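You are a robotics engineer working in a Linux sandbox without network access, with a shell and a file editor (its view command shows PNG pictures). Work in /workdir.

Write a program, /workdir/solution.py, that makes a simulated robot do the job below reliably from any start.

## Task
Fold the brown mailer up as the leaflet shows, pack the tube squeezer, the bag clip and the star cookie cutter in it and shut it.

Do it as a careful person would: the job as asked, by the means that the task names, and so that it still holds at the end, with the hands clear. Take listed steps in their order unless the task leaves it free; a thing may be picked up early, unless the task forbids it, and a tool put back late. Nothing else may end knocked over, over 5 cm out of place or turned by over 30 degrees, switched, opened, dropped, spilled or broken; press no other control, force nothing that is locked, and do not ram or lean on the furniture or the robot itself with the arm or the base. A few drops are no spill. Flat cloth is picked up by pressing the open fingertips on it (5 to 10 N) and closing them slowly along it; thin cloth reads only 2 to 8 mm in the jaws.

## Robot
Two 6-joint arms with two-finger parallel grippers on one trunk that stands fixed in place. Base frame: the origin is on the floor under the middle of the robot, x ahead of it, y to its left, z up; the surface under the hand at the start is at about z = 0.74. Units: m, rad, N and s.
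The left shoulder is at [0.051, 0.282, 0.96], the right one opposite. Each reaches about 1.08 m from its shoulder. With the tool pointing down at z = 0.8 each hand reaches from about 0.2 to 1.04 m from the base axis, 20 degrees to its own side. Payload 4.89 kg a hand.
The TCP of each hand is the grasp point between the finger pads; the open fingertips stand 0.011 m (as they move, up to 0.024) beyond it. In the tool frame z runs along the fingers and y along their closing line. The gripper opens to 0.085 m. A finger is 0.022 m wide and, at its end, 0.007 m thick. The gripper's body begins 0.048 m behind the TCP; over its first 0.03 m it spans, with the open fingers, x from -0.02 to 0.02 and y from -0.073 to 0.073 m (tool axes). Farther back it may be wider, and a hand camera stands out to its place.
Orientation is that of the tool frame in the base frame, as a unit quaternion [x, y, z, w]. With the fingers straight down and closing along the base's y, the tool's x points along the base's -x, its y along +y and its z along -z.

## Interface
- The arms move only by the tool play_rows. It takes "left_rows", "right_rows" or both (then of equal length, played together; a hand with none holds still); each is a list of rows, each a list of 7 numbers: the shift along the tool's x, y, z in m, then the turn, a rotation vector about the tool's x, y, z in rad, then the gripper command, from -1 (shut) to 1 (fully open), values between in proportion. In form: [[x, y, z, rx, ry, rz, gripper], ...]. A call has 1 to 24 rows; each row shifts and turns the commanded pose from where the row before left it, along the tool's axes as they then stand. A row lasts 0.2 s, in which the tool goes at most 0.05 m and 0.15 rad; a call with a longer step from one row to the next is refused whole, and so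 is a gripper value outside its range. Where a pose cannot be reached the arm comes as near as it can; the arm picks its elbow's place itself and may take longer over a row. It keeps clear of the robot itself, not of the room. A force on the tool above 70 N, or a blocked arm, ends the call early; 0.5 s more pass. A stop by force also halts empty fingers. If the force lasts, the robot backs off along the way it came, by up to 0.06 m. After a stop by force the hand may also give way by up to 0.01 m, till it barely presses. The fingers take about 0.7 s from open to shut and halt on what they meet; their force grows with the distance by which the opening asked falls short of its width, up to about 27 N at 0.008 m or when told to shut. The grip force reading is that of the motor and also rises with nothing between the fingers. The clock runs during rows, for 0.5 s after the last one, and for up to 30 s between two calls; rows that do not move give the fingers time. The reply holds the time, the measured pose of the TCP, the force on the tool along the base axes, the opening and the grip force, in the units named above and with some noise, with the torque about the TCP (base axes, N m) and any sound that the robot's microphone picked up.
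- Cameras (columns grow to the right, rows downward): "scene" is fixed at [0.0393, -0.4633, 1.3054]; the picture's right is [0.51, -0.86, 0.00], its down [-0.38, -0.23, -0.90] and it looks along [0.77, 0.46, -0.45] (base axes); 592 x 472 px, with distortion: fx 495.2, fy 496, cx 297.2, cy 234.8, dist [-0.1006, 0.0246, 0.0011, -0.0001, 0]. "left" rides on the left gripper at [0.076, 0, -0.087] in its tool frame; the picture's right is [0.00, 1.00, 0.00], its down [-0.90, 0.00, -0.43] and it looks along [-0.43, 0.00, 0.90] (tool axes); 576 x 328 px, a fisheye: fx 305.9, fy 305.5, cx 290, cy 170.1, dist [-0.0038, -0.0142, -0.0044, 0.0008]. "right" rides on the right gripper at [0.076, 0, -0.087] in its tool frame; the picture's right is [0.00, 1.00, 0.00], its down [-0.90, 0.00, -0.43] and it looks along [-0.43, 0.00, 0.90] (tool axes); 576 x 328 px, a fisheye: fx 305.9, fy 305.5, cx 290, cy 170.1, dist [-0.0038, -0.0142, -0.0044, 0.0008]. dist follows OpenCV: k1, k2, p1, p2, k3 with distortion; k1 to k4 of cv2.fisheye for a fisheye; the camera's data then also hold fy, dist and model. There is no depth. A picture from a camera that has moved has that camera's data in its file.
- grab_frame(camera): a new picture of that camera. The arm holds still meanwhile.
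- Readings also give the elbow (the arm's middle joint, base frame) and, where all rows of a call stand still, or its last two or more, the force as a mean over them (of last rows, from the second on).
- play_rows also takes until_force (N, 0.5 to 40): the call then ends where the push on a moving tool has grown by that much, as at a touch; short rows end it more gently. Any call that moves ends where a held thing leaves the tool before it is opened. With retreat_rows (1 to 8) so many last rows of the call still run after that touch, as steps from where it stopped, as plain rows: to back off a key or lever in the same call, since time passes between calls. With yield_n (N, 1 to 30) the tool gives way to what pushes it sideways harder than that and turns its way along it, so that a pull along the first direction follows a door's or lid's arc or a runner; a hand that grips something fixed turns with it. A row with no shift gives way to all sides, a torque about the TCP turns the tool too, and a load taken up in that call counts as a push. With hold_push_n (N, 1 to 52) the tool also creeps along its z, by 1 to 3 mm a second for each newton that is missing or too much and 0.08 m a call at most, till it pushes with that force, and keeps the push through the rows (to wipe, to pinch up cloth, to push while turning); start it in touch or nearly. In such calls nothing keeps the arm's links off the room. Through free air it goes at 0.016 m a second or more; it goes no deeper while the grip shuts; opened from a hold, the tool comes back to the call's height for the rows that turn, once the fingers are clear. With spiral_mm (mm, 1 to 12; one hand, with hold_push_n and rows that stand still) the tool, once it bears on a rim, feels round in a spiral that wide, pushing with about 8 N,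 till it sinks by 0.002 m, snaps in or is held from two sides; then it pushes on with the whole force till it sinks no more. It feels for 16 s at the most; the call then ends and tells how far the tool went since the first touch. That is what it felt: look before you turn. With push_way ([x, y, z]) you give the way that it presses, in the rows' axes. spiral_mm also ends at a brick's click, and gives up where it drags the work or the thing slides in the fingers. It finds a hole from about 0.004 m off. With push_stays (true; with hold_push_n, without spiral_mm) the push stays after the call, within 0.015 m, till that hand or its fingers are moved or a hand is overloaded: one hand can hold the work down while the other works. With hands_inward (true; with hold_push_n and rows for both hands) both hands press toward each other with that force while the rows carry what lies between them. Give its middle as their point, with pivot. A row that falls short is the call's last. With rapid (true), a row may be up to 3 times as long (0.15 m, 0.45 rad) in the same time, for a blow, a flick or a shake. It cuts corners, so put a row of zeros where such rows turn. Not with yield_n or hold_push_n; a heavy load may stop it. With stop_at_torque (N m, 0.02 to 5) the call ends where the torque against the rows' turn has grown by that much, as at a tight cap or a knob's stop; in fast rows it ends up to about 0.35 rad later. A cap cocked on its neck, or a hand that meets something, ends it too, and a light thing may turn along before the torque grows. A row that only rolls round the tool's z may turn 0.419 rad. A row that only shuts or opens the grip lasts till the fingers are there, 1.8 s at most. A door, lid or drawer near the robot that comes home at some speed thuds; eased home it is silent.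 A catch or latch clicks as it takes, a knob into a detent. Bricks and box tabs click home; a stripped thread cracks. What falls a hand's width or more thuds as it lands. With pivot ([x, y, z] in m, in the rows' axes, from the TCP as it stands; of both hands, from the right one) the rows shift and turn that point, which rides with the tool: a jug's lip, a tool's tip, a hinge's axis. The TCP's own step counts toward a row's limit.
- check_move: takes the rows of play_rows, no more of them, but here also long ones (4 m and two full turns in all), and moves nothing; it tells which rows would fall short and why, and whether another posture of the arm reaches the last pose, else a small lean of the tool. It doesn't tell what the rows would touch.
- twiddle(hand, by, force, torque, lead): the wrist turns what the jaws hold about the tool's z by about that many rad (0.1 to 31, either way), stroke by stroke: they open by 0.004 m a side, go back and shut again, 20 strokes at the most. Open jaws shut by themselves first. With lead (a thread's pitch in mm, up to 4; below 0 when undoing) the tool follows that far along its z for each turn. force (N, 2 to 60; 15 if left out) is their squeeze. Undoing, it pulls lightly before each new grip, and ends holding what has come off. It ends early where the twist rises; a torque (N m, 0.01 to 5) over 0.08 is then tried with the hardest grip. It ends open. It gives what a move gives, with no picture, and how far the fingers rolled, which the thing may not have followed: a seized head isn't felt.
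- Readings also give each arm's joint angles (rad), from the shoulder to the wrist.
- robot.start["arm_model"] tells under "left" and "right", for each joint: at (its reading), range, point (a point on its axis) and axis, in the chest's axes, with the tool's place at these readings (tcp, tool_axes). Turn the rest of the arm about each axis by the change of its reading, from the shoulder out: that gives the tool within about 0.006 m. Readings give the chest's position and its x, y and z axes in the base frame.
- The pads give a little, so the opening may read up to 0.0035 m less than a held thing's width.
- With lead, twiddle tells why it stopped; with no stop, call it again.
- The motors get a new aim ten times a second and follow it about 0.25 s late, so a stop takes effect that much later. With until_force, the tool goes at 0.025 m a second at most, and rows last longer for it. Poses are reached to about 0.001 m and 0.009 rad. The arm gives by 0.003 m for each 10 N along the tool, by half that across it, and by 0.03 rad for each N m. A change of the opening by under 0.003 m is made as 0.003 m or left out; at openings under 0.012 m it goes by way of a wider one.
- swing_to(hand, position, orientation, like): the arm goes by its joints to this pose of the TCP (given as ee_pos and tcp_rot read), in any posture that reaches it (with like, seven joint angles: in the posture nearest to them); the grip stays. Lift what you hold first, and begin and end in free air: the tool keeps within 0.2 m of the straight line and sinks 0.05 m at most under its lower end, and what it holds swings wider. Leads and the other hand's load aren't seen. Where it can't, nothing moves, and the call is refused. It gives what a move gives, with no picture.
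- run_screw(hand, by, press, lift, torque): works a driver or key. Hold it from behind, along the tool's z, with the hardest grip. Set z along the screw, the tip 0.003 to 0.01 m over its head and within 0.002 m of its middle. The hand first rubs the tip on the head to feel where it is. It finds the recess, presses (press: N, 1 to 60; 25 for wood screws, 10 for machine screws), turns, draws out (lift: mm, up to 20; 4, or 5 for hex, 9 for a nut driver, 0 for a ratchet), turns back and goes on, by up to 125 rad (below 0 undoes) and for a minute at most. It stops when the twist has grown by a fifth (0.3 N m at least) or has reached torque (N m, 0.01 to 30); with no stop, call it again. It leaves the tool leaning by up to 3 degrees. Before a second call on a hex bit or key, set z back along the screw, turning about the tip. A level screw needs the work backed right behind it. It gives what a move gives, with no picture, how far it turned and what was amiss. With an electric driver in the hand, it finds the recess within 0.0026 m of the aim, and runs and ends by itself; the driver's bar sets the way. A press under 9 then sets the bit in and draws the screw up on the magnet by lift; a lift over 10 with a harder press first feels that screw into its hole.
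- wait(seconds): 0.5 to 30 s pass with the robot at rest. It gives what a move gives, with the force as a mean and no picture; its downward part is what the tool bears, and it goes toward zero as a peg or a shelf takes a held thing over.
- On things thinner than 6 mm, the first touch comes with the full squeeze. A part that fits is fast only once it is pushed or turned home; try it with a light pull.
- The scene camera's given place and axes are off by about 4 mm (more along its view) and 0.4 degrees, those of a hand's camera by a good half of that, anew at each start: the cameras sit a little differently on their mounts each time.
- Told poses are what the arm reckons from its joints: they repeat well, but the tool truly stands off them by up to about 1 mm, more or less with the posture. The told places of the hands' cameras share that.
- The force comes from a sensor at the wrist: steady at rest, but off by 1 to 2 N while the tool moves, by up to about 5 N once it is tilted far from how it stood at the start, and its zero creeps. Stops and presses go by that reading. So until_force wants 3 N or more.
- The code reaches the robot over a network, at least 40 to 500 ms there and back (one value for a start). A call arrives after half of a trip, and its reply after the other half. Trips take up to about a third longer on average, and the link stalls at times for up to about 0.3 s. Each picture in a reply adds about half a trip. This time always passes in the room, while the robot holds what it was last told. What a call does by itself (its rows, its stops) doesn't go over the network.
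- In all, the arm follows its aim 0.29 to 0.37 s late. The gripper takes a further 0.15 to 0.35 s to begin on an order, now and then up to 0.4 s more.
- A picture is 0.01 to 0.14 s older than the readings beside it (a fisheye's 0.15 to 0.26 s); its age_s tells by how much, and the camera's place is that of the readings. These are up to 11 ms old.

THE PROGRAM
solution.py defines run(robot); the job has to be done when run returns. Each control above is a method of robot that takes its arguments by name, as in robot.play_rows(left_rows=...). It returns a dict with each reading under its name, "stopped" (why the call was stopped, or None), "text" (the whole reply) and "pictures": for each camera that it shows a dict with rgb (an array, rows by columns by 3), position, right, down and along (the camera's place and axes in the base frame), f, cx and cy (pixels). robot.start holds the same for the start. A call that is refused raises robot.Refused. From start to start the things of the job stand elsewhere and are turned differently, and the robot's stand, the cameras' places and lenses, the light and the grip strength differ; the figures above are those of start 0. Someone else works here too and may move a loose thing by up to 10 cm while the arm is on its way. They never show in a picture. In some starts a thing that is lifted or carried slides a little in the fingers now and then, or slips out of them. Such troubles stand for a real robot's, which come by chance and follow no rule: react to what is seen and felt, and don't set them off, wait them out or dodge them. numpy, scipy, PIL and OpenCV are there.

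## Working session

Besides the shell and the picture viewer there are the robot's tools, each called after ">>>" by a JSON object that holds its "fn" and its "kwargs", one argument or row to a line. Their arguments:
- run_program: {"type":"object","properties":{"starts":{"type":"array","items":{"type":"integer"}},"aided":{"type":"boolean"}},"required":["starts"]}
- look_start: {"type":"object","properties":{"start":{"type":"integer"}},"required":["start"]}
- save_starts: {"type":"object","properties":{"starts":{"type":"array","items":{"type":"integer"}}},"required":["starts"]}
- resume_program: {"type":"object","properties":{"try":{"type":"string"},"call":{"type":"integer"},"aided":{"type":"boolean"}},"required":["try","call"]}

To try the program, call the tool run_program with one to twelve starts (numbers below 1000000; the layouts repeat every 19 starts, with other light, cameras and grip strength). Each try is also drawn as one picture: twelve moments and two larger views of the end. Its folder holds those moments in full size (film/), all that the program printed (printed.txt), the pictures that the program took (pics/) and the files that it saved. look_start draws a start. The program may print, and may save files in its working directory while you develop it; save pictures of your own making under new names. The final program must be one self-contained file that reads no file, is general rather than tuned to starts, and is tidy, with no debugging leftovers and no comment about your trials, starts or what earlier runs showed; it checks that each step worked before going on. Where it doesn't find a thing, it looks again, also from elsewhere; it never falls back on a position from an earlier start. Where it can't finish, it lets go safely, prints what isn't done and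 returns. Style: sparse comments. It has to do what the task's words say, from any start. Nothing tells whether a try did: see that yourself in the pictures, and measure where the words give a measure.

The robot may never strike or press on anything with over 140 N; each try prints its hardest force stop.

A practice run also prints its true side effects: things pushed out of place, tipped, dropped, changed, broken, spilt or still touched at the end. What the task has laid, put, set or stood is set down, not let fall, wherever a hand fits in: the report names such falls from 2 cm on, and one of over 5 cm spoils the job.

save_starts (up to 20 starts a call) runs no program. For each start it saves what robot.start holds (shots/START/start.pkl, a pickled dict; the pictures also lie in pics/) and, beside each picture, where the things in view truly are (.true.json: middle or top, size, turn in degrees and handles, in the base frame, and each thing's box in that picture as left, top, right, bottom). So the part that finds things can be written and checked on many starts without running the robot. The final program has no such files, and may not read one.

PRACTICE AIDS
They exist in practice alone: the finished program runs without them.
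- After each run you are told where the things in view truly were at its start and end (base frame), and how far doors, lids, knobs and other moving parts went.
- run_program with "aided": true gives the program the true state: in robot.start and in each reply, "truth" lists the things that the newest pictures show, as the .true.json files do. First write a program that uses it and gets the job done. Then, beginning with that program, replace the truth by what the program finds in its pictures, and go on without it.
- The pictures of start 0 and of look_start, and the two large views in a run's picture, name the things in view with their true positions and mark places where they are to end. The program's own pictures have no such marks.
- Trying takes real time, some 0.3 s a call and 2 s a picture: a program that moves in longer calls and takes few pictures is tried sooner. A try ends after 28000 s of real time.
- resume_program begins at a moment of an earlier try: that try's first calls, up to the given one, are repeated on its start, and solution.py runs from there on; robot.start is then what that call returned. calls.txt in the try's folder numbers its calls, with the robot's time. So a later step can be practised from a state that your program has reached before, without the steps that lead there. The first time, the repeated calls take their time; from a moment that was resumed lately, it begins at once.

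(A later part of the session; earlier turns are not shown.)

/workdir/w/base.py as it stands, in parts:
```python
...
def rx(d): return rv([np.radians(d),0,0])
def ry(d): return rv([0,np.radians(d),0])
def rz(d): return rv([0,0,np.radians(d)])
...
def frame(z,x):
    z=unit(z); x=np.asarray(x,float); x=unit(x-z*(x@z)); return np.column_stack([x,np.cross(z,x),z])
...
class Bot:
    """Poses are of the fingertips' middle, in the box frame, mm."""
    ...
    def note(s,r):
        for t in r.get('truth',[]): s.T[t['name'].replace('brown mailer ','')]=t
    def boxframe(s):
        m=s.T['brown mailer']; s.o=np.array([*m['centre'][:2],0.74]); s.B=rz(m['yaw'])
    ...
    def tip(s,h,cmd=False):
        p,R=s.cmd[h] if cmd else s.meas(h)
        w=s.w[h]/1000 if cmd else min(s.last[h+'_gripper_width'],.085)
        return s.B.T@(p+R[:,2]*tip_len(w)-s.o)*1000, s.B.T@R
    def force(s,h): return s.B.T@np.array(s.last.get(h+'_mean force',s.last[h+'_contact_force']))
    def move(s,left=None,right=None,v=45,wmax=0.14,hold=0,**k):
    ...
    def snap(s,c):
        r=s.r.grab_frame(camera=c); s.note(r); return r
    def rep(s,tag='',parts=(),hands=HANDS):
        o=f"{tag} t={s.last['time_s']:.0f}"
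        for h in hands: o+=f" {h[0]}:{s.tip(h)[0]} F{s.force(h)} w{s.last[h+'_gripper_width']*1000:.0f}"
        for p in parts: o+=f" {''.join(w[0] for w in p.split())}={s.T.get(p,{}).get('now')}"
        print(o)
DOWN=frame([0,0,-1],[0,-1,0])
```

>>> {"fn": "run_program", "kwargs": {
  "starts": [4],
  "aided": true
}}

```text
start 4: the program ran to its end; ended at 141 s after 73 calls; force stops 0; side effects: post mailer is still touched; picture: runs/007_start4/film.png
truly, at the start (base frame, m): brown mailer middle [0.616, -0.037, 0.741], turned -101.0 degrees; tube squeezer middle [0.724, -0.266, 0.748], turned 28.0 degrees; brown mailer inside top [0.62, -0.038, 0.743], turned -101.0 degrees; bag clip middle [0.76, 0.167, 0.748], turned 44.0 degrees; star cookie cutter middle [0.602, 0.307, 0.748], turned 109.0 degrees; brown mailer right inner wall middle [0.58, -0.228, 0.741], turned to -0.0 degrees (shut 90.0, open 0.0); brown mailer right wall top middle [0.586, -0.194, 0.741], turned to -0.0 degrees (shut 90.0, open 0.0); brown mailer right front ear middle [0.515, -0.133, 0.741], turned to -0.0 degrees (shut 90.0, open 0.0); brown mailer right outer wall middle [0.593, -0.16, 0.741], turned to -0.0 degrees (shut 90.0, open 0.0); brown mailer left inner wall middle [0.653, 0.153, 0.741], turned to -0.0 degrees (shut 90.0, open 0.0); brown mailer right back ear middle [0.675, -0.163, 0.741], turned to 0.0 degrees (shut 90.0, open 0.0); brown mailer left wall top middle [0.647, 0.119, 0.741], turned to -0.0 degrees (shut 90.0, open 0.0); brown mailer left front ear middle [0.558, 0.088, 0.741], turned to -0.0 degrees (shut 90.0, open 0.0); brown mailer left outer wall middle [0.64, 0.085, 0.741], turned to -0.0 degrees (shut 90.0, open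 0.0); brown mailer front wall middle [0.535, -0.022, 0.741], turned to 0.0 degrees (shut 90.0, open 0.0); brown mailer left back ear middle [0.718, 0.058, 0.741], turned to 0.0 degrees (shut 90.0, open 0.0)
truly, at the end (base frame, m): brown mailer middle [0.617, -0.038, 0.741], turned -101.0 degrees; tube squeezer middle [0.724, -0.266, 0.748], turned 28.0 degrees; brown mailer inside top [0.621, -0.038, 0.743], turned -101.0 degrees; bag clip middle [0.76, 0.167, 0.748], turned 44.0 degrees; star cookie cutter middle [0.602, 0.307, 0.748], turned 109.0 degrees; brown mailer left outer wall middle [0.641, 0.085, 0.742], turned to 0.0 degrees (shut 90.0, open 0.0); brown mailer left back ear middle [0.719, 0.058, 0.742], turned to 0.0 degrees (shut 90.0, open 0.0); brown mailer left wall top middle [0.647, 0.119, 0.742], turned to -0.0 degrees (shut 90.0, open 0.0); brown mailer back wall middle [0.699, -0.053, 0.741], turned to 0.0 degrees (shut 90.0, open 0.0); brown mailer right outer wall middle [0.594, -0.16, 0.742], turned to -0.0 degrees (shut 90.0, open 0.0); brown mailer front wall middle [0.536, -0.022, 0.742], turned to 0.1 degrees (shut 90.0, open 0.0); brown mailer right front ear middle [0.516, -0.133, 0.742], turned to -0.0 degrees (shut 90.0, open 0.0); brown mailer left front ear middle [0.558, 0.088, 0.742], turned to 0.0 degrees (shut 90.0, open 0.0); brown mailer left inner wall middle [0.654, 0.153, 0.742], turned to -0.0 degrees (shut 90.0, open 0.0); brown mailer right wall top middle [0.588, -0.195, 0.742], turned to -0.0 degrees (shut 90.0, open 0.0); brown mailer right back ear middle [0.677, -0.163, 0.742], turned to 0.0 degrees (shut 90.0, open 0.0)
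truly, parts that move: brown mailer right inner wall turns from 90 (shut) to 0 (open) degrees: -0 at the start, -0 to -0 on the way, -0 at the end; brown mailer right wall top turns from 90 (shut) to 0 (open) degrees: -0 at the start, -0 to -0 on the way, -0 at the end; brown mailer right front ear turns from 90 (shut) to 0 (open) degrees: -0 at the start, -0 to -0 on the way, -0 at the end; brown mailer right outer wall turns from 90 (shut) to 0 (open) degrees: -0 at the start, -0 to -0 on the way, -0 at the end; brown mailer left inner wall turns from 90 (shut) to 0 (open) degrees: -0 at the start, -0 to -0 on the way, -0 at the end; brown mailer right back ear turns from 90 (shut) to 0 (open) degrees: 0 at the start, 0 to 0 on the way, 0 at the end; brown mailer left wall top turns from 90 (shut) to 0 (open) degrees: -0 at the start, -0 to -0 on the way, -0 at the end; brown mailer left front ear turns from 90 (shut) to 0 (open) degrees: -0 at the start, -0 to -0 on the way, 0 at the end
1.6  46.9] F[0.1 0.6 0. ] w85 fw=0.1
   back 55 t=52 r:[ 50.4 -45.5  46. ] F[-0.1  0.1 -0.5] w85 fw=0.1
   back 50 t=53 r:[ 50.7 -49.   43.5] F[-0.3 -0.1 -0.5] w85 fw=0.1
   back 40 t=55 r:[ 50.3 -56.   39.2] F[-0.4 -0.3 -0.4] w85 fw=0.1
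   back 30 t=56 r:[ 50.7 -61.6  33. ] F[-0.4  0.2 -0.1] w85 fw=0.1
lift 45.0 t=57 r:[ 50.4 -53.1  41.7] F[ 0.1 -0.7 -0.5] w85 fw=0.1
lift 60.0 t=59 r:[ 50.1 -41.5  47. ] F[-0.1 -0.4 -0.5] w85 fw=0.1
lift 75.0 t=60 r:[ 50.3 -27.3  53.1] F[-0.  -0.4 -0.4] w85 fw=0.1
lift 90.0 t=62 r:[ 50.3 -12.5  54.5] F[-0.4 -0.5 -0.6] w85 fw=0.1
   back 85 t=63 r:[ 50.1 -17.6  55.1] F[-0.2 -0.6 -0.3] w85 fw=0.1
   back 80 t=65 r:[ 50.4 -22.9  53.7] F[-0.4 -0.5 -0.2] w85 fw=0.1
   back 75 t=66 r:[ 50.  -27.5  53. ] F[0.  0.3 0. ] w85 fw=0.1
   back 70 t=68 r:[ 50.4 -32.8  51.2] F[-0.1 -0.2 -0.2] w85 fw=0.1
   back 60 t=69 r:[ 50.4 -41.1  47.4] F[-0.2 -0.2 -0.1] w85 fw=0.1
   back 50 t=70 r:[ 50.6 -49.6  43.8] F[-0.2 -0.4 -0.3] w85 fw=0.1
lift 65.0 t=72 r:[ 49.8 -37.3  49.4] F[ 0.1 -0.2 -0.4] w85 fw=0.1
lift 80.0 t=73 r:[ 50.6 -22.4  53.7] F[-0.3 -0.1 -0.2] w85 fw=0.1
lift 95.0 t=75 r:[50.  -7.5 54.1] F[-0.3 -0.3 -0.4] w85 fw=0.1
lift 110.0 t=76 r:[50.7  7.3 51.4] F[-0.6 -0.4 -0.3] w85 fw=0.1
   back 105 t=78 r:[50.2  2.6 53. ] F[ 0.1 -0.6 -0.4] w85 fw=0.1
   back 100 t=79 r:[49.7 -2.3 54. ] F[-0.4  0.  -0.2] w85 fw=0.1
   back 95 t=80 r:[50.  -8.  54.3] F[-0.3 -0.  -0.1] w85 fw=0.1
   back 90 t=82 r:[ 49.9 -12.3  54.5] F[-0.1 -0.5 -0.1] w85 fw=0.1
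   back 80 t=83 r:[ 50.6 -22.9  53.8] F[-0.2 -0.7 -0.5] w85 fw=0.1
   back 70 t=85 r:[ 50.7 -32.5  51.2] F[ 0.1 -0.4 -0.5] w85 fw=0.1
lift 85.0 t=86 r:[ 50.7 -17.7  54.8] F[ 0.1 -0.3 -0.6] w85 fw=0.1
lift 100.0 t=88 r:[50.1 -2.4 54.1] F[ 0.  -0.2 -0.7] w85 fw=0.1
lift 115.0 t=89 r:[50.3 12.4 49.5] F[ 0.4  0.  -0.5] w85 fw=0.1
lift 130.0 t=90 r:[50.6 25.2 41. ] F[-0.3  0.1 -0.2] w85 fw=0.1
   back 125 t=92 r:[51.  21.  44.6] F[ 0.2  0.1 -0.7] w85 fw=0.1
   back 120 t=93 r:[50.6 16.4 46.8] F[-0.4 -0.2  0.2] w85 fw=0.1
   back 115 t=95 r:[50.3 12.1 49.8] F[-0.5  0.2 -0.6] w85 fw=0.1
   back 110 t=96 r:[50.   7.2 51.2] F[-0.1 -0.4 -0.2] w85 fw=0.1
   back 100 t=98 r:[50.4 -2.3 53.9] F[ 0.1 -0.1  0.1] w85 fw=0.1
   back 90 t=99 r:[ 50.5 -12.4  55.1] F[ 0.4  0.  -0.2] w85 fw=0.1
wait t=110 r:[ 50.5 -12.4  55. ] F[ 0.3  0.2 -0.4] w85 fw=0.1
wait t=140 r:[ 50.5 -12.4  55. ] F[ 0.4  0.2 -0.4] w85 fw=0.1
end t=140 l:[-60.9  26.    3.3] F[ 0.  -0.8 16. ] w0 r:[ 50.5 -12.4  55. ] F[ 0.4  0.2 -0.4] w85 fw=0.1
```

```bash
cd /workdir; head -32 $(ls -d runs/* | tail -1)/printed.txt | cut -c1-200
```

```text
NOTE ['stopped in row 11 (left hand): touch']
still t=8 l:[-60.7  24.4   3. ] F[-0.1 -4.4 16. ] w0 r:[ 60.3 -90.8  80.4] F[0.5 0.1 0.2] w85
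up t=12 r:[ 50.3 -80.8   8.5] F[-0.2 -0.2 -0.5] w85
in -116.0 t=13 r:[ 50.2 -74.8   8.1] F[ 0.1 -0.4  0. ] w85 fw=0.0
in -115.0 t=14 r:[ 50.3 -73.6   8.1] F[-0.4 -0.6 -0.6] w85 fw=0.0
in -114.0 t=16 r:[ 50.8 -72.9   8.4] F[-0.2 -0.3  0. ] w85 fw=0.0
in -113.0 t=17 r:[ 50.5 -71.8   8.3] F[-0.5 -0.3 -0.2] w85 fw=0.0
in -112.0 t=19 r:[ 50.1 -71.3   8.6] F[-0.6 -0.5 -0.6] w85 fw=0.0
in -111.0 t=20 r:[ 50.2 -70.7   8.4] F[-1.  -2.8  0.9] w85 fw=-0.0
in -110.0 t=22 r:[ 50.3 -70.    8.2] F[ 0.4 -5.   1.9] w85 fw=-0.0
lift 5.0 t=23 r:[ 50.2 -68.5  12.8] F[-0.4 -0.2 -0.9] w85 fw=0.1
lift 10.0 t=24 r:[ 50.4 -67.9  18.2] F[-0.5 -0.6 -0.7] w85 fw=0.1
lift 15.0 t=26 r:[ 50.6 -67.2  23.2] F[-0.5 -0.2 -0.9] w85 fw=0.1
lift 20.0 t=27 r:[ 50.1 -65.8  26.5] F[ 0.1 -0.2 -0.9] w85 fw=0.1
   back 15 t=29 r:[ 50.6 -66.3  23. ] F[-0.3 -0.4 -0.5] w85 fw=0.1
lift 22.5 t=30 r:[ 50.4 -64.6  28.5] F[-0.2 -0.6 -0.3] w85 fw=0.1
lift 30.0 t=32 r:[ 50.3 -61.9  33. ] F[-0.2 -0.7 -0.4] w85 fw=0.1
lift 37.5 t=33 r:[ 50.  -58.   37.4] F[-0.8 -0.6 -0.6] w85 fw=0.1
lift 45.0 t=34 r:[ 50.4 -53.   41.8] F[-0.5 -0.5  0.1] w85 fw=0.1
   back 40 t=36 r:[ 50.5 -56.   38.9] F[-0.7 -0.6  0.1] w85 fw=0.1
   back 35 t=37 r:[ 50.1 -59.2  36. ] F[-0.2 -0.1 -0.2] w85 fw=0.1
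   back 30 t=39 r:[ 50.5 -61.7  33. ] F[-0.1 -0.5 -0.5] w85 fw=0.1
   back 25 t=40 r:[ 50.4 -63.3  29.9] F[-0.1 -0.3 -0.2] w85 fw=0.1
   back 15 t=42 r:[ 50.  -66.7  22.9] F[ 0.   0.2 -0.5] w85 fw=0.1
lift 28.75 t=43 r:[ 49.9 -61.9  32.6] F[-0.1 -0.3 -0.2] w85 fw=0.1
lift 42.5 t=44 r:[ 50.4 -54.7  40.3] F[ 0.3 -0.6 -0.3] w85 fw=0.1
lift 56.25 t=46 r:[ 50.5 -44.7  45.9] F[ 0.1 -0.3 -0.7] w85 fw=0.1
lift 70.0 t=47 r:[ 50.1 -32.3  51.4] F[-0.3 -0.1 -0.2] w85 fw=0.1
   back 65 t=49 r:[ 50.5 -36.7  49.3] F[0.1 0.  0.4] w85 fw=0.1
   back 60 t=50 r:[ 50.1 -41.6  46.9] F[0.1 0.6 0. ] w85 fw=0.1
   back 55 t=52 r:[ 50.4 -45.5  46. ] F[-0.1  0.1 -0.5] w85 fw=0.1
   back 50 t=53 r:[ 50.7 -49.   43.5] F[-0.3 -0.1 -0.5] w85 fw=0.1
```

```bash
cd /workdir; cat w/base.py > solution.py; cat >> solution.py <<'E'
def run(robot):
    b=Bot(robot); b.boxframe()
    L=ry(-30)@DOWN
    R=rx(6)@frame([0,0,-1],[1,0,0])
    out=-R[:,1]*np.sign(R[1,1])
    b.move(left=([-60,25,60],L,0),right=([60,-90,80],R,85))
    b.move(left=([-60,25,10],L,0))
    b.move(left=([-60,25,-5],L,0),until_force=8,v=1)
    b.move(left=(b.tip('left',True)[0]+[0,0,-7],L),hold=2); b.rep('still')
    P=('front wall',)
    b.snap('scene');b.snap('right')
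    H=('right',)
    def at(y,z): return (np.array([50,y,z])-out*42.5,R,85)
    b.move(right=at(-119,8),hold=2); f0=b.force('right')
    for z in np.arange(1.5,-3,-0.7):
        b.move(right=at(-119,z),hold=2); b.rep(f'down {z}',hands=H)
        if b.force('right')[2]-f0[2]>1.5: break
    for y in np.arange(-116,-105,1.0):
        b.move(right=at(y,z),hold=2); b.rep(f'in {y}',P,H)
        if b.force('right')[1]<-4: break
    r=-y-51.5
    def arc(a,dr=0):
        a=np.radians(a); drop=min(12,max(0,(a-0.25)*15))
        return at(-51.5-(r+dr)*np.cos(a)-drop*0.1,z+(r+dr)*np.sin(a)-drop)
    a0=0
    for a in (2,4,6): b.move(right=arc(a),hold=2); b.rep(f'lift {a}',P,H); a0=a
    if b.T['front wall']['now']<2: return
    for top in (20,45,70,90,110,130):
        for a in np.linspace(a0,top,4)[1:]:
            b.move(right=arc(a),hold=2); b.rep(f'lift {a:.0f}',P,H)
        for a in top-np.array([5,10,20,30,40]):
            if a<12: break
            b.move(right=arc(a),hold=2); b.rep(f'   back {a}',P,H); a0=a
    b.last=robot.wait(seconds=10); b.note(b.last); b.rep('wait',P,H)
    b.last=robot.wait(seconds=30); b.note(b.last); b.rep('wait',P,H)
    b.snap('scene'); b.snap('right'); b.rep('end',P)
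E
```

```text
(no output)
```

>>> {"fn": "run_program", "kwargs": {
  "starts": [4],
  "aided": true
}}

```text
start 4: the program ran to its end; ended at 29 s after 20 calls; force stops 0; side effects: post mailer is still touched; picture: runs/008_start4/film.png
truly, at the start (base frame, m): brown mailer middle [0.616, -0.037, 0.741], turned -101.0 degrees; tube squeezer middle [0.724, -0.266, 0.748], turned 28.0 degrees; brown mailer inside top [0.62, -0.038, 0.743], turned -101.0 degrees; bag clip middle [0.76, 0.167, 0.748], turned 44.0 degrees; star cookie cutter middle [0.602, 0.307, 0.748], turned 109.0 degrees; brown mailer right inner wall middle [0.58, -0.228, 0.741], turned to -0.0 degrees (shut 90.0, open 0.0); brown mailer right wall top middle [0.586, -0.194, 0.741], turned to -0.0 degrees (shut 90.0, open 0.0); brown mailer right front ear middle [0.515, -0.133, 0.741], turned to -0.0 degrees (shut 90.0, open 0.0); brown mailer right outer wall middle [0.593, -0.16, 0.741], turned to -0.0 degrees (shut 90.0, open 0.0); brown mailer left inner wall middle [0.653, 0.153, 0.741], turned to -0.0 degrees (shut 90.0, open 0.0); brown mailer right back ear middle [0.675, -0.163, 0.741], turned to 0.0 degrees (shut 90.0, open 0.0); brown mailer left wall top middle [0.647, 0.119, 0.741], turned to -0.0 degrees (shut 90.0, open 0.0); brown mailer left front ear middle [0.558, 0.088, 0.741], turned to -0.0 degrees (shut 90.0, open 0.0); brown mailer left outer wall middle [0.64, 0.085, 0.741], turned to -0.0 degrees (shut 90.0, open 0.0); brown mailer front wall middle [0.535, -0.022, 0.741], turned to 0.0 degrees (shut 90.0, open 0.0); brown mailer left back ear middle [0.718, 0.058, 0.741], turned to 0.0 degrees (shut 90.0, open 0.0)
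truly, at the end (base frame, m): brown mailer middle [0.618, -0.038, 0.741], turned -101.0 degrees; tube squeezer middle [0.724, -0.266, 0.748], turned 28.0 degrees; brown mailer inside top [0.622, -0.038, 0.743], turned -101.0 degrees; bag clip middle [0.76, 0.167, 0.748], turned 44.0 degrees; star cookie cutter middle [0.602, 0.307, 0.748], turned 109.0 degrees; brown mailer front wall middle [0.536, -0.023, 0.742], turned to 0.9 degrees (shut 90.0, open 0.0); brown mailer left outer wall middle [0.641, 0.085, 0.741], turned to 0.0 degrees (shut 90.0, open 0.0); brown mailer right front ear middle [0.517, -0.133, 0.742], turned to -0.0 degrees (shut 90.0, open 0.0); brown mailer left back ear middle [0.718, 0.058, 0.742], turned to 0.0 degrees (shut 90.0, open 0.0); brown mailer left wall top middle [0.647, 0.119, 0.742], turned to -0.0 degrees (shut 90.0, open 0.0); brown mailer back wall middle [0.699, -0.053, 0.741], turned to 0.0 degrees (shut 90.0, open 0.0); brown mailer right outer wall middle [0.595, -0.161, 0.742], turned to -0.0 degrees (shut 90.0, open 0.0); brown mailer left front ear middle [0.558, 0.088, 0.742], turned to 0.0 degrees (shut 90.0, open 0.0); brown mailer left inner wall middle [0.653, 0.153, 0.742], turned to -0.0 degrees (shut 90.0, open 0.0); brown mailer right wall top middle [0.588, -0.195, 0.742], turned to -0.0 degrees (shut 90.0, open 0.0); brown mailer left lid wing middle [0.798, 0.035, 0.742], turned to 0.0 degrees (shut 90.0, open 0.0)
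truly, parts that move: brown mailer right inner wall turns from 90 (shut) to 0 (open) degrees: -0 at the start, -0 to -0 on the way, -0 at the end; brown mailer right wall top turns from 90 (shut) to 0 (open) degrees: -0 at the start, -0 to -0 on the way, -0 at the end; brown mailer right front ear turns from 90 (shut) to 0 (open) degrees: -0 at the start, -0 to -0 on the way, -0 at the end; brown mailer right outer wall turns from 90 (shut) to 0 (open) degrees: -0 at the start, -0 to -0 on the way, -0 at the end; brown mailer left inner wall turns from 90 (shut) to 0 (open) degrees: -0 at the start, -0 to -0 on the way, -0 at the end; brown mailer right back ear turns from 90 (shut) to 0 (open) degrees: 0 at the start, 0 to 0 on the way, 0 at the end; brown mailer left wall top turns from 90 (shut) to 0 (open) degrees: -0 at the start, -0 to -0 on the way, -0 at the end; brown mailer left front ear turns from 90 (shut) to 0 (open) degrees: -0 at the start, -0 to -0 on the way, 0 at the end
NOTE ['stopped in row 11 (left hand): touch']
still t=8 l:[-61.   24.8   3.3] F[-0.5 -4.1 15.9] w0 r:[ 59.9 -90.7  80.5] F[ 0.2  0.  -0.1] w85
down 1.5 t=12 r:[ 50.2 -77.2   6.5] F[-0.2 -0.5  0.3] w85
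down 0.8 t=13 r:[ 49.8 -77.1   5.6] F[-0.  -0.8  0.5] w85
down 0.10000000000000009 t=15 r:[ 50.  -77.4   4.9] F[-0.  -0.5  0.4] w85
down -0.5999999999999996 t=16 r:[ 50.1 -77.5   4.6] F[-0.   0.1  1.9] w85
in -116.0 t=18 r:[ 49.7 -74.3   4.5] F[ 0.5 -1.9  2.7] w85 fw=0.0
in -115.0 t=19 r:[ 49.9 -73.5   4.5] F[-0.1 -2.   2.7] w85 fw=0.0
in -114.0 t=21 r:[ 49.8 -72.6   4.5] F[-0.1 -1.9  2.7] w85 fw=0.0
in -113.0 t=22 r:[ 50.  -71.2   4.7] F[-0.2 -1.9  2.4] w85 fw=0.0
in -112.0 t=23 r:[ 50.1 -70.8   4.7] F[-0.5 -3.2  2.3] w85 fw=-0.0
in -111.0 t=25 r:[ 50.2 -70.7   4.6] F[-0.4 -4.1  2.4] w85 fw=-0.0
lift 2 t=26 r:[ 50.3 -69.7   5.7] F[ 1.  -2.9 -1. ] w85 fw=0.7
lift 4 t=28 r:[ 50.  -69.6   8. ] F[ 0.8 -2.3 -1.5] w85 fw=2.4
lift 6 t=29 r:[ 49.9 -68.6  10.6] F[-0.1 -0.8 -0.8] w85 fw=0.9
```

```bash
cd /workdir; head -26 $(ls -d runs/* | tail -1)/printed.txt | cut -c1-200
```

```text
NOTE ['stopped in row 11 (left hand): touch']
still t=8 l:[-61.   24.8   3.3] F[-0.5 -4.1 15.9] w0 r:[ 59.9 -90.7  80.5] F[ 0.2  0.  -0.1] w85
down 1.5 t=12 r:[ 50.2 -77.2   6.5] F[-0.2 -0.5  0.3] w85
down 0.8 t=13 r:[ 49.8 -77.1   5.6] F[-0.  -0.8  0.5] w85
down 0.10000000000000009 t=15 r:[ 50.  -77.4   4.9] F[-0.  -0.5  0.4] w85
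down -0.5999999999999996 t=16 r:[ 50.1 -77.5   4.6] F[-0.   0.1  1.9] w85
in -116.0 t=18 r:[ 49.7 -74.3   4.5] F[ 0.5 -1.9  2.7] w85 fw=0.0
in -115.0 t=19 r:[ 49.9 -73.5   4.5] F[-0.1 -2.   2.7] w85 fw=0.0
in -114.0 t=21 r:[ 49.8 -72.6   4.5] F[-0.1 -1.9  2.7] w85 fw=0.0
in -113.0 t=22 r:[ 50.  -71.2   4.7] F[-0.2 -1.9  2.4] w85 fw=0.0
in -112.0 t=23 r:[ 50.1 -70.8   4.7] F[-0.5 -3.2  2.3] w85 fw=-0.0
in -111.0 t=25 r:[ 50.2 -70.7   4.6] F[-0.4 -4.1  2.4] w85 fw=-0.0
lift 2 t=26 r:[ 50.3 -69.7   5.7] F[ 1.  -2.9 -1. ] w85 fw=0.7
lift 4 t=28 r:[ 50.  -69.6   8. ] F[ 0.8 -2.3 -1.5] w85 fw=2.4
lift 6 t=29 r:[ 49.9 -68.6  10.6] F[-0.1 -0.8 -0.8] w85 fw=0.9
```

```bash
cd /workdir; cat w/base.py > solution.py; cat >> solution.py <<'E'
def run(robot):
    b=Bot(robot); b.boxframe()
    L=rz(30)@rx(-30)@frame([0,0,-1],[0,1,0])
    R=rx(8)@frame([0,0,-1],[1,0,0])
    W=50
    out=-R[:,1]*np.sign(R[1,1])
    L=rz(30)@rx(-30)@frame([0,0,-1],[0,-1,0])
    b.move(left=([-20,15,60],L,85),right=([60,-150,80],R,W))
    b.move(left=([-20,15,15],L,85))
    b.move(left=([-20,15,-5],L,85),until_force=8,v=1)
    b.move(left=(b.tip('left',True)[0]+[0,0,-8],L),hold=2); b.rep('still')
    P=('front wall',)
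    b.snap('scene');b.snap('right')
    H=('right',)
    def at(y,z): return (np.array([25,y,z])-out*W/2,R,W)
    b.move(right=at(-119,8),hold=2); f0=b.force('right')
    for z in np.arange(1.5,-3,-0.7):
        b.move(right=at(-119,z),hold=2); b.rep(f'down {z}',hands=H)
        if b.force('right')[2]-f0[2]>1.0: break
    for y in np.arange(-116,-105,1.0):
        b.move(right=at(y,z),hold=2); b.rep(f'in {y}',P,H)
        if b.force('right')[1]<-8: break
    r=-y-51.5
    def arc(a,dr=0):
        a=np.radians(a); drop=min(12,max(0,(a-0.25)*15))
        return at(-51.5-(r+dr)*np.cos(a)-drop*0.1,z+(r+dr)*np.sin(a)-drop)
    a0=0
    for a in (2,4,6): b.move(right=arc(a),hold=2); b.rep(f'lift {a}',P,H); a0=a
    b.snap('scene')
    if b.T['front wall']['now']<2: return
    for top in (20,45,70,90):
        for a in np.linspace(a0,top,4)[1:]:
            b.move(right=arc(a),hold=2); b.rep(f'lift {a:.0f}',P,H)
        for a in top-np.array([5,10,20,30,40]):
            if a<12: break
            b.move(right=arc(a),hold=2); b.rep(f'   back {a}',P,H); a0=a
    b.last=robot.wait(seconds=10); b.note(b.last); b.rep('wait',P,H)
    b.last=robot.wait(seconds=30); b.note(b.last); b.rep('wait',P,H)
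    b.snap('scene'); b.snap('right'); b.rep('end',P)
E
cat > w/pr.sh <<'E'
#!/bin/bash
d=$(ls -d /workdir/runs/* | tail -1); echo $d; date; head -${1:-200} $d/printed.txt | cut -c1-220
E
chmod +x w/pr.sh
```

```text
(no output)
```

>>> {"fn": "run_program", "kwargs": {
  "starts": [4],
  "aided": true
}}

```text
start 4: the program ran to its end; ended at 118 s after 57 calls; force stops 0; side effects: post mailer is still touched; picture: runs/009_start4/film.png
truly, at the start (base frame, m): brown mailer middle [0.616, -0.037, 0.741], turned -101.0 degrees; tube squeezer middle [0.724, -0.266, 0.748], turned 28.0 degrees; brown mailer inside top [0.62, -0.038, 0.743], turned -101.0 degrees; bag clip middle [0.76, 0.167, 0.748], turned 44.0 degrees; star cookie cutter middle [0.602, 0.307, 0.748], turned 109.0 degrees; brown mailer right inner wall middle [0.58, -0.228, 0.741], turned to -0.0 degrees (shut 90.0, open 0.0); brown mailer right wall top middle [0.586, -0.194, 0.741], turned to -0.0 degrees (shut 90.0, open 0.0); brown mailer right front ear middle [0.515, -0.133, 0.741], turned to -0.0 degrees (shut 90.0, open 0.0); brown mailer right outer wall middle [0.593, -0.16, 0.741], turned to -0.0 degrees (shut 90.0, open 0.0); brown mailer left inner wall middle [0.653, 0.153, 0.741], turned to -0.0 degrees (shut 90.0, open 0.0); brown mailer right back ear middle [0.675, -0.163, 0.741], turned to 0.0 degrees (shut 90.0, open 0.0); brown mailer left wall top middle [0.647, 0.119, 0.741], turned to -0.0 degrees (shut 90.0, open 0.0); brown mailer left front ear middle [0.558, 0.088, 0.741], turned to -0.0 degrees (shut 90.0, open 0.0); brown mailer left outer wall middle [0.64, 0.085, 0.741], turned to -0.0 degrees (shut 90.0, open 0.0); brown mailer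 front wall middle [0.535, -0.022, 0.741], turned to 0.0 degrees (shut 90.0, open 0.0); brown mailer left back ear middle [0.718, 0.058, 0.741], turned to 0.0 degrees (shut 90.0, open 0.0)
truly, at the end (base frame, m): brown mailer middle [0.621, -0.039, 0.741], turned -100.0 degrees; tube squeezer middle [0.724, -0.266, 0.748], turned 28.0 degrees; brown mailer inside top [0.625, -0.04, 0.743], turned -100.0 degrees; bag clip middle [0.76, 0.167, 0.748], turned 44.0 degrees; star cookie cutter middle [0.602, 0.307, 0.748], turned 109.0 degrees; brown mailer front wall middle [0.54, -0.025, 0.744], turned to 5.4 degrees (shut 90.0, open 0.0); brown mailer back wall middle [0.703, -0.053, 0.742], turned to 0.1 degrees (shut 90.0, open 0.0); brown mailer left outer wall middle [0.643, 0.084, 0.742], turned to 0.4 degrees (shut 90.0, open 0.0); brown mailer right front ear middle [0.522, -0.136, 0.744], turned to -0.0 degrees (shut 90.0, open 0.0); brown mailer left back ear middle [0.721, 0.058, 0.742], turned to 0.1 degrees (shut 90.0, open 0.0); brown mailer left front ear middle [0.561, 0.086, 0.744], turned to 0.0 degrees (shut 90.0, open 0.0); brown mailer right outer wall middle [0.6, -0.162, 0.742], turned to 0.2 degrees (shut 90.0, open 0.0); brown mailer left wall top middle [0.649, 0.119, 0.742], turned to -0.1 degrees (shut 90.0, open 0.0); brown mailer lid middle [0.783, -0.067, 0.742], turned to -0.1 degrees (shut 90.0, open 0.0); brown mailer right back ear middle [0.682, -0.164, 0.742], turned to 0.1 degrees (shut 90.0, open 0.0); brown mailer right wall top middle [0.594, -0.196, 0.742], turned to -0.0 degrees (shut 90.0, open 0.0)
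truly, parts that move: brown mailer right inner wall turns from 90 (shut) to 0 (open) degrees: -0 at the start, -0 to -0 on the way, -0 at the end; brown mailer right wall top turns from 90 (shut) to 0 (open) degrees: -0 at the start, -0 to -0 on the way, -0 at the end; brown mailer right front ear turns from 90 (shut) to 0 (open) degrees: -0 at the start, -0 to -0 on the way, -0 at the end; brown mailer right outer wall turns from 90 (shut) to 0 (open) degrees: -0 at the start, -0 to 0.2 on the way, 0.2 at the end; brown mailer left inner wall turns from 90 (shut) to 0 (open) degrees: -0 at the start, -0 to -0 on the way, -0 at the end; brown mailer right back ear turns from 90 (shut) to 0 (open) degrees: 0 at the start, 0 to 0.1 on the way, 0.1 at the end; brown mailer left wall top turns from 90 (shut) to 0 (open) degrees: -0 at the start, -0.1 to -0 on the way, -0.1 at the end; brown mailer left front ear turns from 90 (shut) to 0 (open) degrees: -0 at the start, -0 to -0 on the way, 0 at the end
   4. ] F[ 0.5 -5.1  2.4] w51 fw=-0.0
in -109.0 t=28 r:[ 25.5 -86.5   4. ] F[-0.4 -4.4  0.8] w51 fw=0.0
in -108.0 t=30 r:[ 25.5 -86.1   3.9] F[ 2.  -6.5  1.3] w52 fw=0.0
in -107.0 t=31 r:[ 25.3 -85.4   3.9] F[ 0.6 -7.7  1.5] w52 fw=0.0
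in -106.0 t=33 r:[ 25.2 -84.7   3.8] F[ 1.8 -9.5  1.7] w52 fw=0.0
lift 2 t=34 r:[ 25.8 -84.5   4.7] F[ 0.6 -8.4 -0.9] w52 fw=0.8
lift 4 t=36 r:[ 25.7 -84.3   6.9] F[ 1.9 -7.9 -1. ] w52 fw=2.5
lift 6 t=37 r:[ 25.3 -84.2   8.5] F[ 1.8 -7.4 -1.5] w52 fw=4.2
lift 11 t=39 r:[ 25.5 -83.6  12.1] F[-0.1 -7.5 -1.8] w52 fw=7.5
lift 15 t=40 r:[ 25.4 -82.9  15.6] F[ 1.8 -8.6 -2. ] w52 fw=10.9
lift 20 t=42 r:[ 25.7 -82.   19.1] F[ 1.8 -8.5 -1.9] w52 fw=13.9
   back 15 t=43 r:[ 25.6 -82.7  16.6] F[ 0.6 -7.1 -0.8] w52 fw=11.5
lift 25 t=44 r:[ 25.3 -80.5  22.4] F[ 2.7 -9.4 -1.4] w52 fw=17.2
lift 35 t=46 r:[ 25.5 -76.6  28.4] F[  2.6 -11.3  -0.5] w52 fw=22.8
lift 45 t=47 r:[ 24.4 -66.8  34.4] F[-0.3 -0.3 -0.1] w50 fw=5.4
   back 40 t=49 r:[ 24.8 -69.7  31.8] F[-0.1 -0.2  0.5] w50 fw=5.4
   back 35 t=50 r:[ 24.7 -72.5  29.4] F[-0.   0.6  0.2] w50 fw=5.4
   back 25 t=52 r:[ 24.7 -77.4  24.2] F[-0.2  0.1 -0.3] w50 fw=5.4
   back 15 t=53 r:[ 25.  -79.7  18.2] F[-0.3 -0.2 -0.5] w50 fw=5.4
lift 33 t=55 r:[ 25.  -73.   29.1] F[-0.3 -0.5 -0.6] w50 fw=5.4
lift 52 t=56 r:[ 25.  -62.1  37.2] F[-0.3 -0.1 -0.5] w50 fw=5.4
lift 70 t=57 r:[ 24.5 -46.5  43. ] F[ 0.  -0.8 -0.6] w50 fw=5.4
   back 65 t=59 r:[ 24.1 -51.6  41.1] F[-0.4 -0.5 -0.4] w50 fw=5.4
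   back 60 t=60 r:[ 24.8 -55.5  39.2] F[-0.  -0.2  0. ] w50 fw=5.4
   back 50 t=62 r:[ 24.4 -62.9  36. ] F[ 0.  -0.1 -0.3] w50 fw=5.4
   back 40 t=63 r:[ 25.3 -69.4  31.8] F[-0.1 -0.3 -0.2] w50 fw=5.4
   back 30 t=65 r:[ 25.2 -74.7  26.7] F[-0.5 -0.5 -0. ] w50 fw=5.4
lift 50 t=66 r:[ 24.9 -63.3  36.3] F[ 0.1  0.2 -0.2] w50 fw=5.4
lift 70 t=68 r:[ 25.1 -47.4  43. ] F[ 0.2 -0.5 -0.2] w50 fw=5.4
lift 90 t=69 r:[ 24.5 -28.6  46.8] F[-0.2 -0.8 -0.2] w50 fw=5.4
   back 85 t=70 r:[ 24.5 -33.5  46.1] F[-0.1 -0.5 -0.4] w50 fw=5.4
   back 80 t=72 r:[ 24.8 -38.   45.3] F[ 0.2 -0.  -0.3] w50 fw=5.4
   back 70 t=73 r:[ 24.4 -46.9  43.4] F[-0.3  0.1 -0.1] w50 fw=5.4
   back 60 t=75 r:[ 24.7 -55.6  39.3] F[-0.4  0.  -0.1] w50 fw=5.4
   back 50 t=76 r:[ 25.2 -63.2  36.2] F[-0.7 -0.4 -0.2] w50 fw=5.4
wait t=87 r:[ 25.2 -63.2  36.2] F[-0.8 -0.3 -0.1] w50 fw=5.4
wait t=118 r:[ 25.2 -63.2  36.2] F[-0.7 -0.3 -0.1] w50 fw=5.4
end t=118 l:[-20.3  17.4   7.2] F[-1.2  1.9 17.6] w86 r:[ 25.2 -63.2  36.2] F[-0.7 -0.3 -0.1] w50 fw=5.4
```

```bash
/workdir/w/pr.sh 22
```

```text
/workdir/runs/009_start4
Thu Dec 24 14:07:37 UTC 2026
NOTE ['stopped in row 12 (left hand): touch']
still t=9 l:[-20.2  15.2   7.5] F[-1.2 -5.9 20. ] w85 r:[  59.9 -150.6   80. ] F[ 0.   0.  -0.2] w50
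down 1.5 t=12 r:[ 24.4 -95.2   5.7] F[-0.5 -0.6 -0.6] w50
down 0.8 t=14 r:[ 24.6 -95.3   4.9] F[-0.6 -0.7 -0.6] w50
down 0.10000000000000009 t=15 r:[ 24.8 -94.2   4.4] F[-1.  -0.1  0. ] w50
down -0.5999999999999996 t=17 r:[ 24.9 -94.4   4.3] F[-1.   0.8  1.4] w50
in -116.0 t=18 r:[ 25.  -92.2   4. ] F[-0.4 -1.7  2. ] w50 fw=0.0
in -115.0 t=20 r:[ 24.9 -90.8   4.1] F[-0.3 -1.9  1.9] w51 fw=0.0
in -114.0 t=21 r:[ 24.7 -90.2   4. ] F[ 0.  -1.8  1.9] w50 fw=0.0
in -113.0 t=22 r:[ 24.8 -89.2   4.1] F[-0.7 -1.9  1.9] w51 fw=0.0
in -112.0 t=24 r:[ 25.1 -88.3   3.9] F[-0.9 -2.   1.9] w51 fw=0.0
in -111.0 t=26 r:[ 25.  -87.8   3.9] F[ 0.2 -3.7  2. ] w51 fw=-0.0
in -110.0 t=27 r:[ 25.  -87.5   4. ] F[ 0.5 -5.1  2.4] w51 fw=-0.0
in -109.0 t=28 r:[ 25.5 -86.5   4. ] F[-0.4 -4.4  0.8] w51 fw=0.0
in -108.0 t=30 r:[ 25.5 -86.1   3.9] F[ 2.  -6.5  1.3] w52 fw=0.0
in -107.0 t=31 r:[ 25.3 -85.4   3.9] F[ 0.6 -7.7  1.5] w52 fw=0.0
in -106.0 t=33 r:[ 25.2 -84.7   3.8] F[ 1.8 -9.5  1.7] w52 fw=0.0
lift 2 t=34 r:[ 25.8 -84.5   4.7] F[ 0.6 -8.4 -0.9] w52 fw=0.8
lift 4 t=36 r:[ 25.7 -84.3   6.9] F[ 1.9 -7.9 -1. ] w52 fw=2.5
lift 6 t=37 r:[ 25.3 -84.2   8.5] F[ 1.8 -7.4 -1.5] w52 fw=4.2
lift 11 t=39 r:[ 25.5 -83.6  12.1] F[-0.1 -7.5 -1.8] w52 fw=7.5
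lift 15 t=40 r:[ 25.4 -82.9  15.6] F[ 1.8 -8.6 -2. ] w52 fw=10.9
```

```bash
cd /workdir; cat w/base.py > solution.py; cat >> solution.py <<'E'
def run(robot):
    b=Bot(robot); b.boxframe()
    R=rx(8)@frame([0,0,-1],[1,0,0])
    W=50
    out=-R[:,1]*np.sign(R[1,1])
    L=rx(-30)@frame([0,0,-1],[0,-1,0])
    b.move(left=([-15,35,60],L,85),right=([60,-150,80],R,W))
    b.move(left=([-15,35,15],L,85))
    b.move(left=([-15,35,-5],L,85),until_force=8,v=1)
    b.move(left=(b.tip('left',True)[0]+[0,0,-9],L),hold=2); b.rep('still')
    P=('front wall',)
    b.snap('scene');b.snap('right')
    H=('right',)
    def at(y,z): return (np.array([25,y,z])-out*W/2,R,W)
    b.move(right=at(-119,8),hold=2); f0=b.force('right')
    for z in np.arange(0.8,-3,-0.7):
        b.move(right=at(-119,z),hold=2); b.rep(f'down {z}',hands=H)
        if b.force('right')[2]-f0[2]>1.0: break
    for y in np.arange(-112,-102,1.0):
        b.move(right=at(y,z),hold=2)
        if b.force('right')[1]<-8: break
    b.rep(f'in {y}',P,H)
    def arc(a):
        a=np.radians(a)
        return at(y+62*(1-np.cos(a)),z+62*np.sin(a))
    for a in (5,10,20,30,40,50): b.move(right=arc(a),hold=2); b.rep(f'lift {a}',P,H)
    b.snap('scene')
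    for a in (40,30,20): b.move(right=arc(a),hold=2); b.rep(f'back {a}',P,H)
    b.move(right=at(-130,30),hold=2); b.rep('free',P,H)
    R=rx(35)@frame([0,0,-1],[1,0,0])
    def push(a,r=45):
        a=np.radians(a)
        return (np.array([25,-51.5-r*np.cos(a)-9*np.sin(a),1.5+r*np.sin(a)-9*np.cos(a)]),R,0)
    b.move(right=([25,-135,30],R,0)); b.move(right=([25,-125,8],R,0)); b.move(right=push(18,55)); b.rep('under',P,H)
    a0=18
    for top in (70,90,110,130,150):
        for a in np.linspace(a0,top,4)[1:]:
            b.move(right=push(a),hold=2); b.rep(f'lift {a:.0f}',P,H)
        for a in top-np.array([10,20,30,40,55]):
            b.move(right=push(a),hold=2); b.rep(f'   back {a}',P,H); a0=a
    b.last=robot.wait(seconds=10); b.note(b.last); b.rep('wait',P,H)
    b.last=robot.wait(seconds=30); b.note(b.last); b.rep('wait',P,H)
    b.snap('scene'); b.snap('right'); b.rep('end',P)
E
```

```text
(no output)
```

>>> {"fn": "run_program", "kwargs": {
  "starts": [4],
  "aided": true
}}

```text
start 4: the program ran to its end; ended at 141 s after 73 calls; force stops 0; side effects: post mailer is still touched; post mailer front is still touched; picture: runs/010_start4/film.png
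truly, at the start (base frame, m): brown mailer middle [0.616, -0.037, 0.741], turned -101.0 degrees; tube squeezer middle [0.724, -0.266, 0.748], turned 28.0 degrees; brown mailer inside top [0.62, -0.038, 0.743], turned -101.0 degrees; bag clip middle [0.76, 0.167, 0.748], turned 44.0 degrees; star cookie cutter middle [0.602, 0.307, 0.748], turned 109.0 degrees; brown mailer right inner wall middle [0.58, -0.228, 0.741], turned to -0.0 degrees (shut 90.0, open 0.0); brown mailer right wall top middle [0.586, -0.194, 0.741], turned to -0.0 degrees (shut 90.0, open 0.0); brown mailer right front ear middle [0.515, -0.133, 0.741], turned to -0.0 degrees (shut 90.0, open 0.0); brown mailer right outer wall middle [0.593, -0.16, 0.741], turned to -0.0 degrees (shut 90.0, open 0.0); brown mailer left inner wall middle [0.653, 0.153, 0.741], turned to -0.0 degrees (shut 90.0, open 0.0); brown mailer right back ear middle [0.675, -0.163, 0.741], turned to 0.0 degrees (shut 90.0, open 0.0); brown mailer left wall top middle [0.647, 0.119, 0.741], turned to -0.0 degrees (shut 90.0, open 0.0); brown mailer left front ear middle [0.558, 0.088, 0.741], turned to -0.0 degrees (shut 90.0, open 0.0); brown mailer left outer wall middle [0.64, 0.085, 0.741], turned to -0.0 degrees (shut 90.0, open 0.0); brown mailer front wall middle [0.535, -0.022, 0.741], turned to 0.0 degrees (shut 90.0, open 0.0); brown mailer left back ear middle [0.718, 0.058, 0.741], turned to 0.0 degrees (shut 90.0, open 0.0)
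truly, at the end (base frame, m): brown mailer middle [0.628, -0.039, 0.741], turned -99.0 degrees; tube squeezer middle [0.724, -0.266, 0.748], turned 28.0 degrees; brown mailer inside top [0.632, -0.039, 0.743], turned -99.0 degrees; bag clip middle [0.76, 0.167, 0.748], turned 44.0 degrees; star cookie cutter middle [0.602, 0.307, 0.748], turned 109.0 degrees; brown mailer front wall middle [0.571, -0.03, 0.772], turned to 78.8 degrees (shut 90.0, open 0.0); brown mailer back wall middle [0.71, -0.052, 0.742], turned to 0.1 degrees (shut 90.0, open 0.0); brown mailer right front ear middle [0.554, -0.141, 0.771], turned to -0.0 degrees (shut 90.0, open 0.0); brown mailer left back ear middle [0.726, 0.06, 0.742], turned to 0.1 degrees (shut 90.0, open 0.0); brown mailer left outer wall middle [0.647, 0.085, 0.742], turned to 0.1 degrees (shut 90.0, open 0.0); brown mailer left front ear middle [0.589, 0.081, 0.771], turned to -0.0 degrees (shut 90.0, open 0.0); brown mailer lid middle [0.791, -0.064, 0.742], turned to -0.1 degrees (shut 90.0, open 0.0); brown mailer right back ear middle [0.691, -0.162, 0.742], turned to 0.0 degrees (shut 90.0, open 0.0); brown mailer right outer wall middle [0.609, -0.162, 0.742], turned to 0.6 degrees (shut 90.0, open 0.0); brown mailer left wall top middle [0.652, 0.119, 0.742], turned to -0.0 degrees (shut 90.0, open 0.0); brown mailer left lid wing middle [0.806, 0.04, 0.742], turned to -0.0 degrees (shut 90.0, open 0.0)
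truly, parts that move: brown mailer right inner wall turns from 90 (shut) to 0 (open) degrees: -0 at the start, -0 to -0 on the way, -0 at the end; brown mailer right wall top turns from 90 (shut) to 0 (open) degrees: -0 at the start, -0 to -0 on the way, -0 at the end; brown mailer right front ear turns from 90 (shut) to 0 (open) degrees: -0 at the start, -0 to -0 on the way, -0 at the end; brown mailer right outer wall turns from 90 (shut) to 0 (open) degrees: -0 at the start, -0 to 0.8 on the way, 0.6 at the end; brown mailer left inner wall turns from 90 (shut) to 0 (open) degrees: -0 at the start, -0 to -0 on the way, -0 at the end; brown mailer right back ear turns from 90 (shut) to 0 (open) degrees: 0 at the start, 0 to 0.1 on the way, 0 at the end; brown mailer left wall top turns from 90 (shut) to 0 (open) degrees: -0 at the start, -0 to -0 on the way, -0 at the end; brown mailer left front ear turns from 90 (shut) to 0 (open) degrees: -0 at the start, -0 to -0 on the way, -0 at the end

   back 30 t=51 r:[ 25.9 -99.7  19.7] F[  3.9 -15.1   7.7] w0 fw=25.4
   back 15 t=52 r:[  26.5 -101.7    5.8] F[  4.6 -14.4   5.2] w0 fw=11.6
lift 40 t=54 r:[ 26.3 -94.5  24.3] F[ 4.1 -8.8  2.8] w0 fw=29.7
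lift 65 t=55 r:[ 25.5 -81.2  39.9] F[ 1.6 -7.9  3.5] w0 fw=49.1
lift 90 t=57 r:[ 24.7 -62.5  51. ] F[ 0.4 -8.3  8.9] w0 fw=69.8
   back 80 t=58 r:[ 24.9 -69.5  47.8] F[ 0.6 -6.6  8.2] w0 fw=62.8
   back 70 t=60 r:[ 25.1 -76.8  43.1] F[ 1.2 -5.8  5.5] w0 fw=54.9
   back 60 t=61 r:[ 25.6 -83.   38.1] F[ 2.2 -5.8  5. ] w0 fw=47.7
   back 50 t=63 r:[ 25.6 -88.   33.2] F[ 2.8 -6.5  4.8] w0 fw=41.0
   back 35 t=64 r:[ 26.  -96.3  22.3] F[ 3.5 -9.1  6.3] w0 fw=28.7
lift 60 t=66 r:[ 25.6 -83.1  38.1] F[ 2.6 -6.3  3.9] w0 fw=47.3
lift 85 t=67 r:[ 24.9 -66.4  49.4] F[ 0.9 -7.2  7.2] w0 fw=65.7
lift 110 t=68 r:[ 24.4 -44.4  53.9] F[-1.1 -3.9 13.1] w0 fw=88.7
   back 100 t=70 r:[ 24.7 -52.9  52.6] F[ 0.9 -3.5 10.8] w0 fw=80.9
   back 90 t=71 r:[ 25.  -61.4  50.4] F[-0.1 -4.3  8.3] w0 fw=72.9
   back 80 t=73 r:[ 25.2 -68.5  47.8] F[-0.  -4.7  6.8] w0 fw=65.9
   back 70 t=74 r:[ 25.7 -76.7  43.2] F[ 1.8 -4.8  5.6] w0 fw=57.4
   back 55 t=76 r:[ 25.9 -85.9  35.8] F[ 3.6 -5.7  5.2] w0 fw=46.9
lift 80 t=77 r:[ 25.3 -69.2  47.5] F[ 0.7 -5.3  6.1] w0 fw=65.5
lift 105 t=78 r:[ 24.5 -48.6  53.3] F[-0.1 -4.8 12.2] w0 fw=85.2
lift 130 t=80 r:[ 25.8 -30.2  42.1] F[ 0.1 -3.4  1.7] w0 fw=105.5
   back 120 t=81 r:[ 25.6 -37.4  44.1] F[ 0.2 -1.9 -2.2] w0 fw=97.3
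   back 110 t=83 r:[ 25.9 -44.3  47. ] F[ 0.7 -1.6 -0.7] w0 fw=90.1
   back 100 t=84 r:[ 25.5 -52.4  46.7] F[ 1.1 -1.1 -1.1] w0 fw=82.0
   back 90 t=86 r:[ 25.6 -60.3  45.9] F[ 0.4 -0.7 -0.9] w0 fw=74.6
   back 75 t=87 r:[ 25.2 -71.7  42.5] F[ 0.2 -0.7 -0.1] w0 fw=63.6
lift 100 t=88 r:[ 25.7 -53.   47.3] F[-0.4 -1.5 -1.2] w0 fw=81.9
lift 125 t=90 r:[ 25.6 -33.9  43.6] F[-0.2 -2.3  0.2] w0 fw=101.4
lift 150 t=91 r:[ 25.1 -17.2  33. ] F[-1.1 -2.   3.2] w0 fw=126.1
   back 140 t=93 r:[ 25.8 -23.2  37.1] F[-0.8 -2.4 -0.5] w0 fw=117.0
   back 130 t=94 r:[ 25.7 -30.   41.7] F[ 1.1 -1.5 -0.3] w0 fw=106.8
   back 120 t=96 r:[ 25.8 -37.1  44.9] F[ 0.3 -1.1 -0.9] w0 fw=98.1
   back 110 t=97 r:[ 25.8 -44.7  46.5] F[ 0.8 -0.7 -0.9] w0 fw=89.9
   back 95 t=99 r:[ 25.5 -56.3  46.5] F[ 0.1 -0.7 -1. ] w0 fw=78.3
wait t=109 r:[ 25.6 -56.2  46.6] F[ 0.3 -0.8 -1.3] w0 fw=78.5
wait t=140 r:[ 25.6 -56.2  46.7] F[ 0.6 -0.8 -1.1] w0 fw=78.8
end t=140 l:[-16.   36.8   6.4] F[-1.8  2.  17. ] w87 r:[ 25.6 -56.2  46.7] F[ 0.6 -0.8 -1.1] w0 fw=78.8
```

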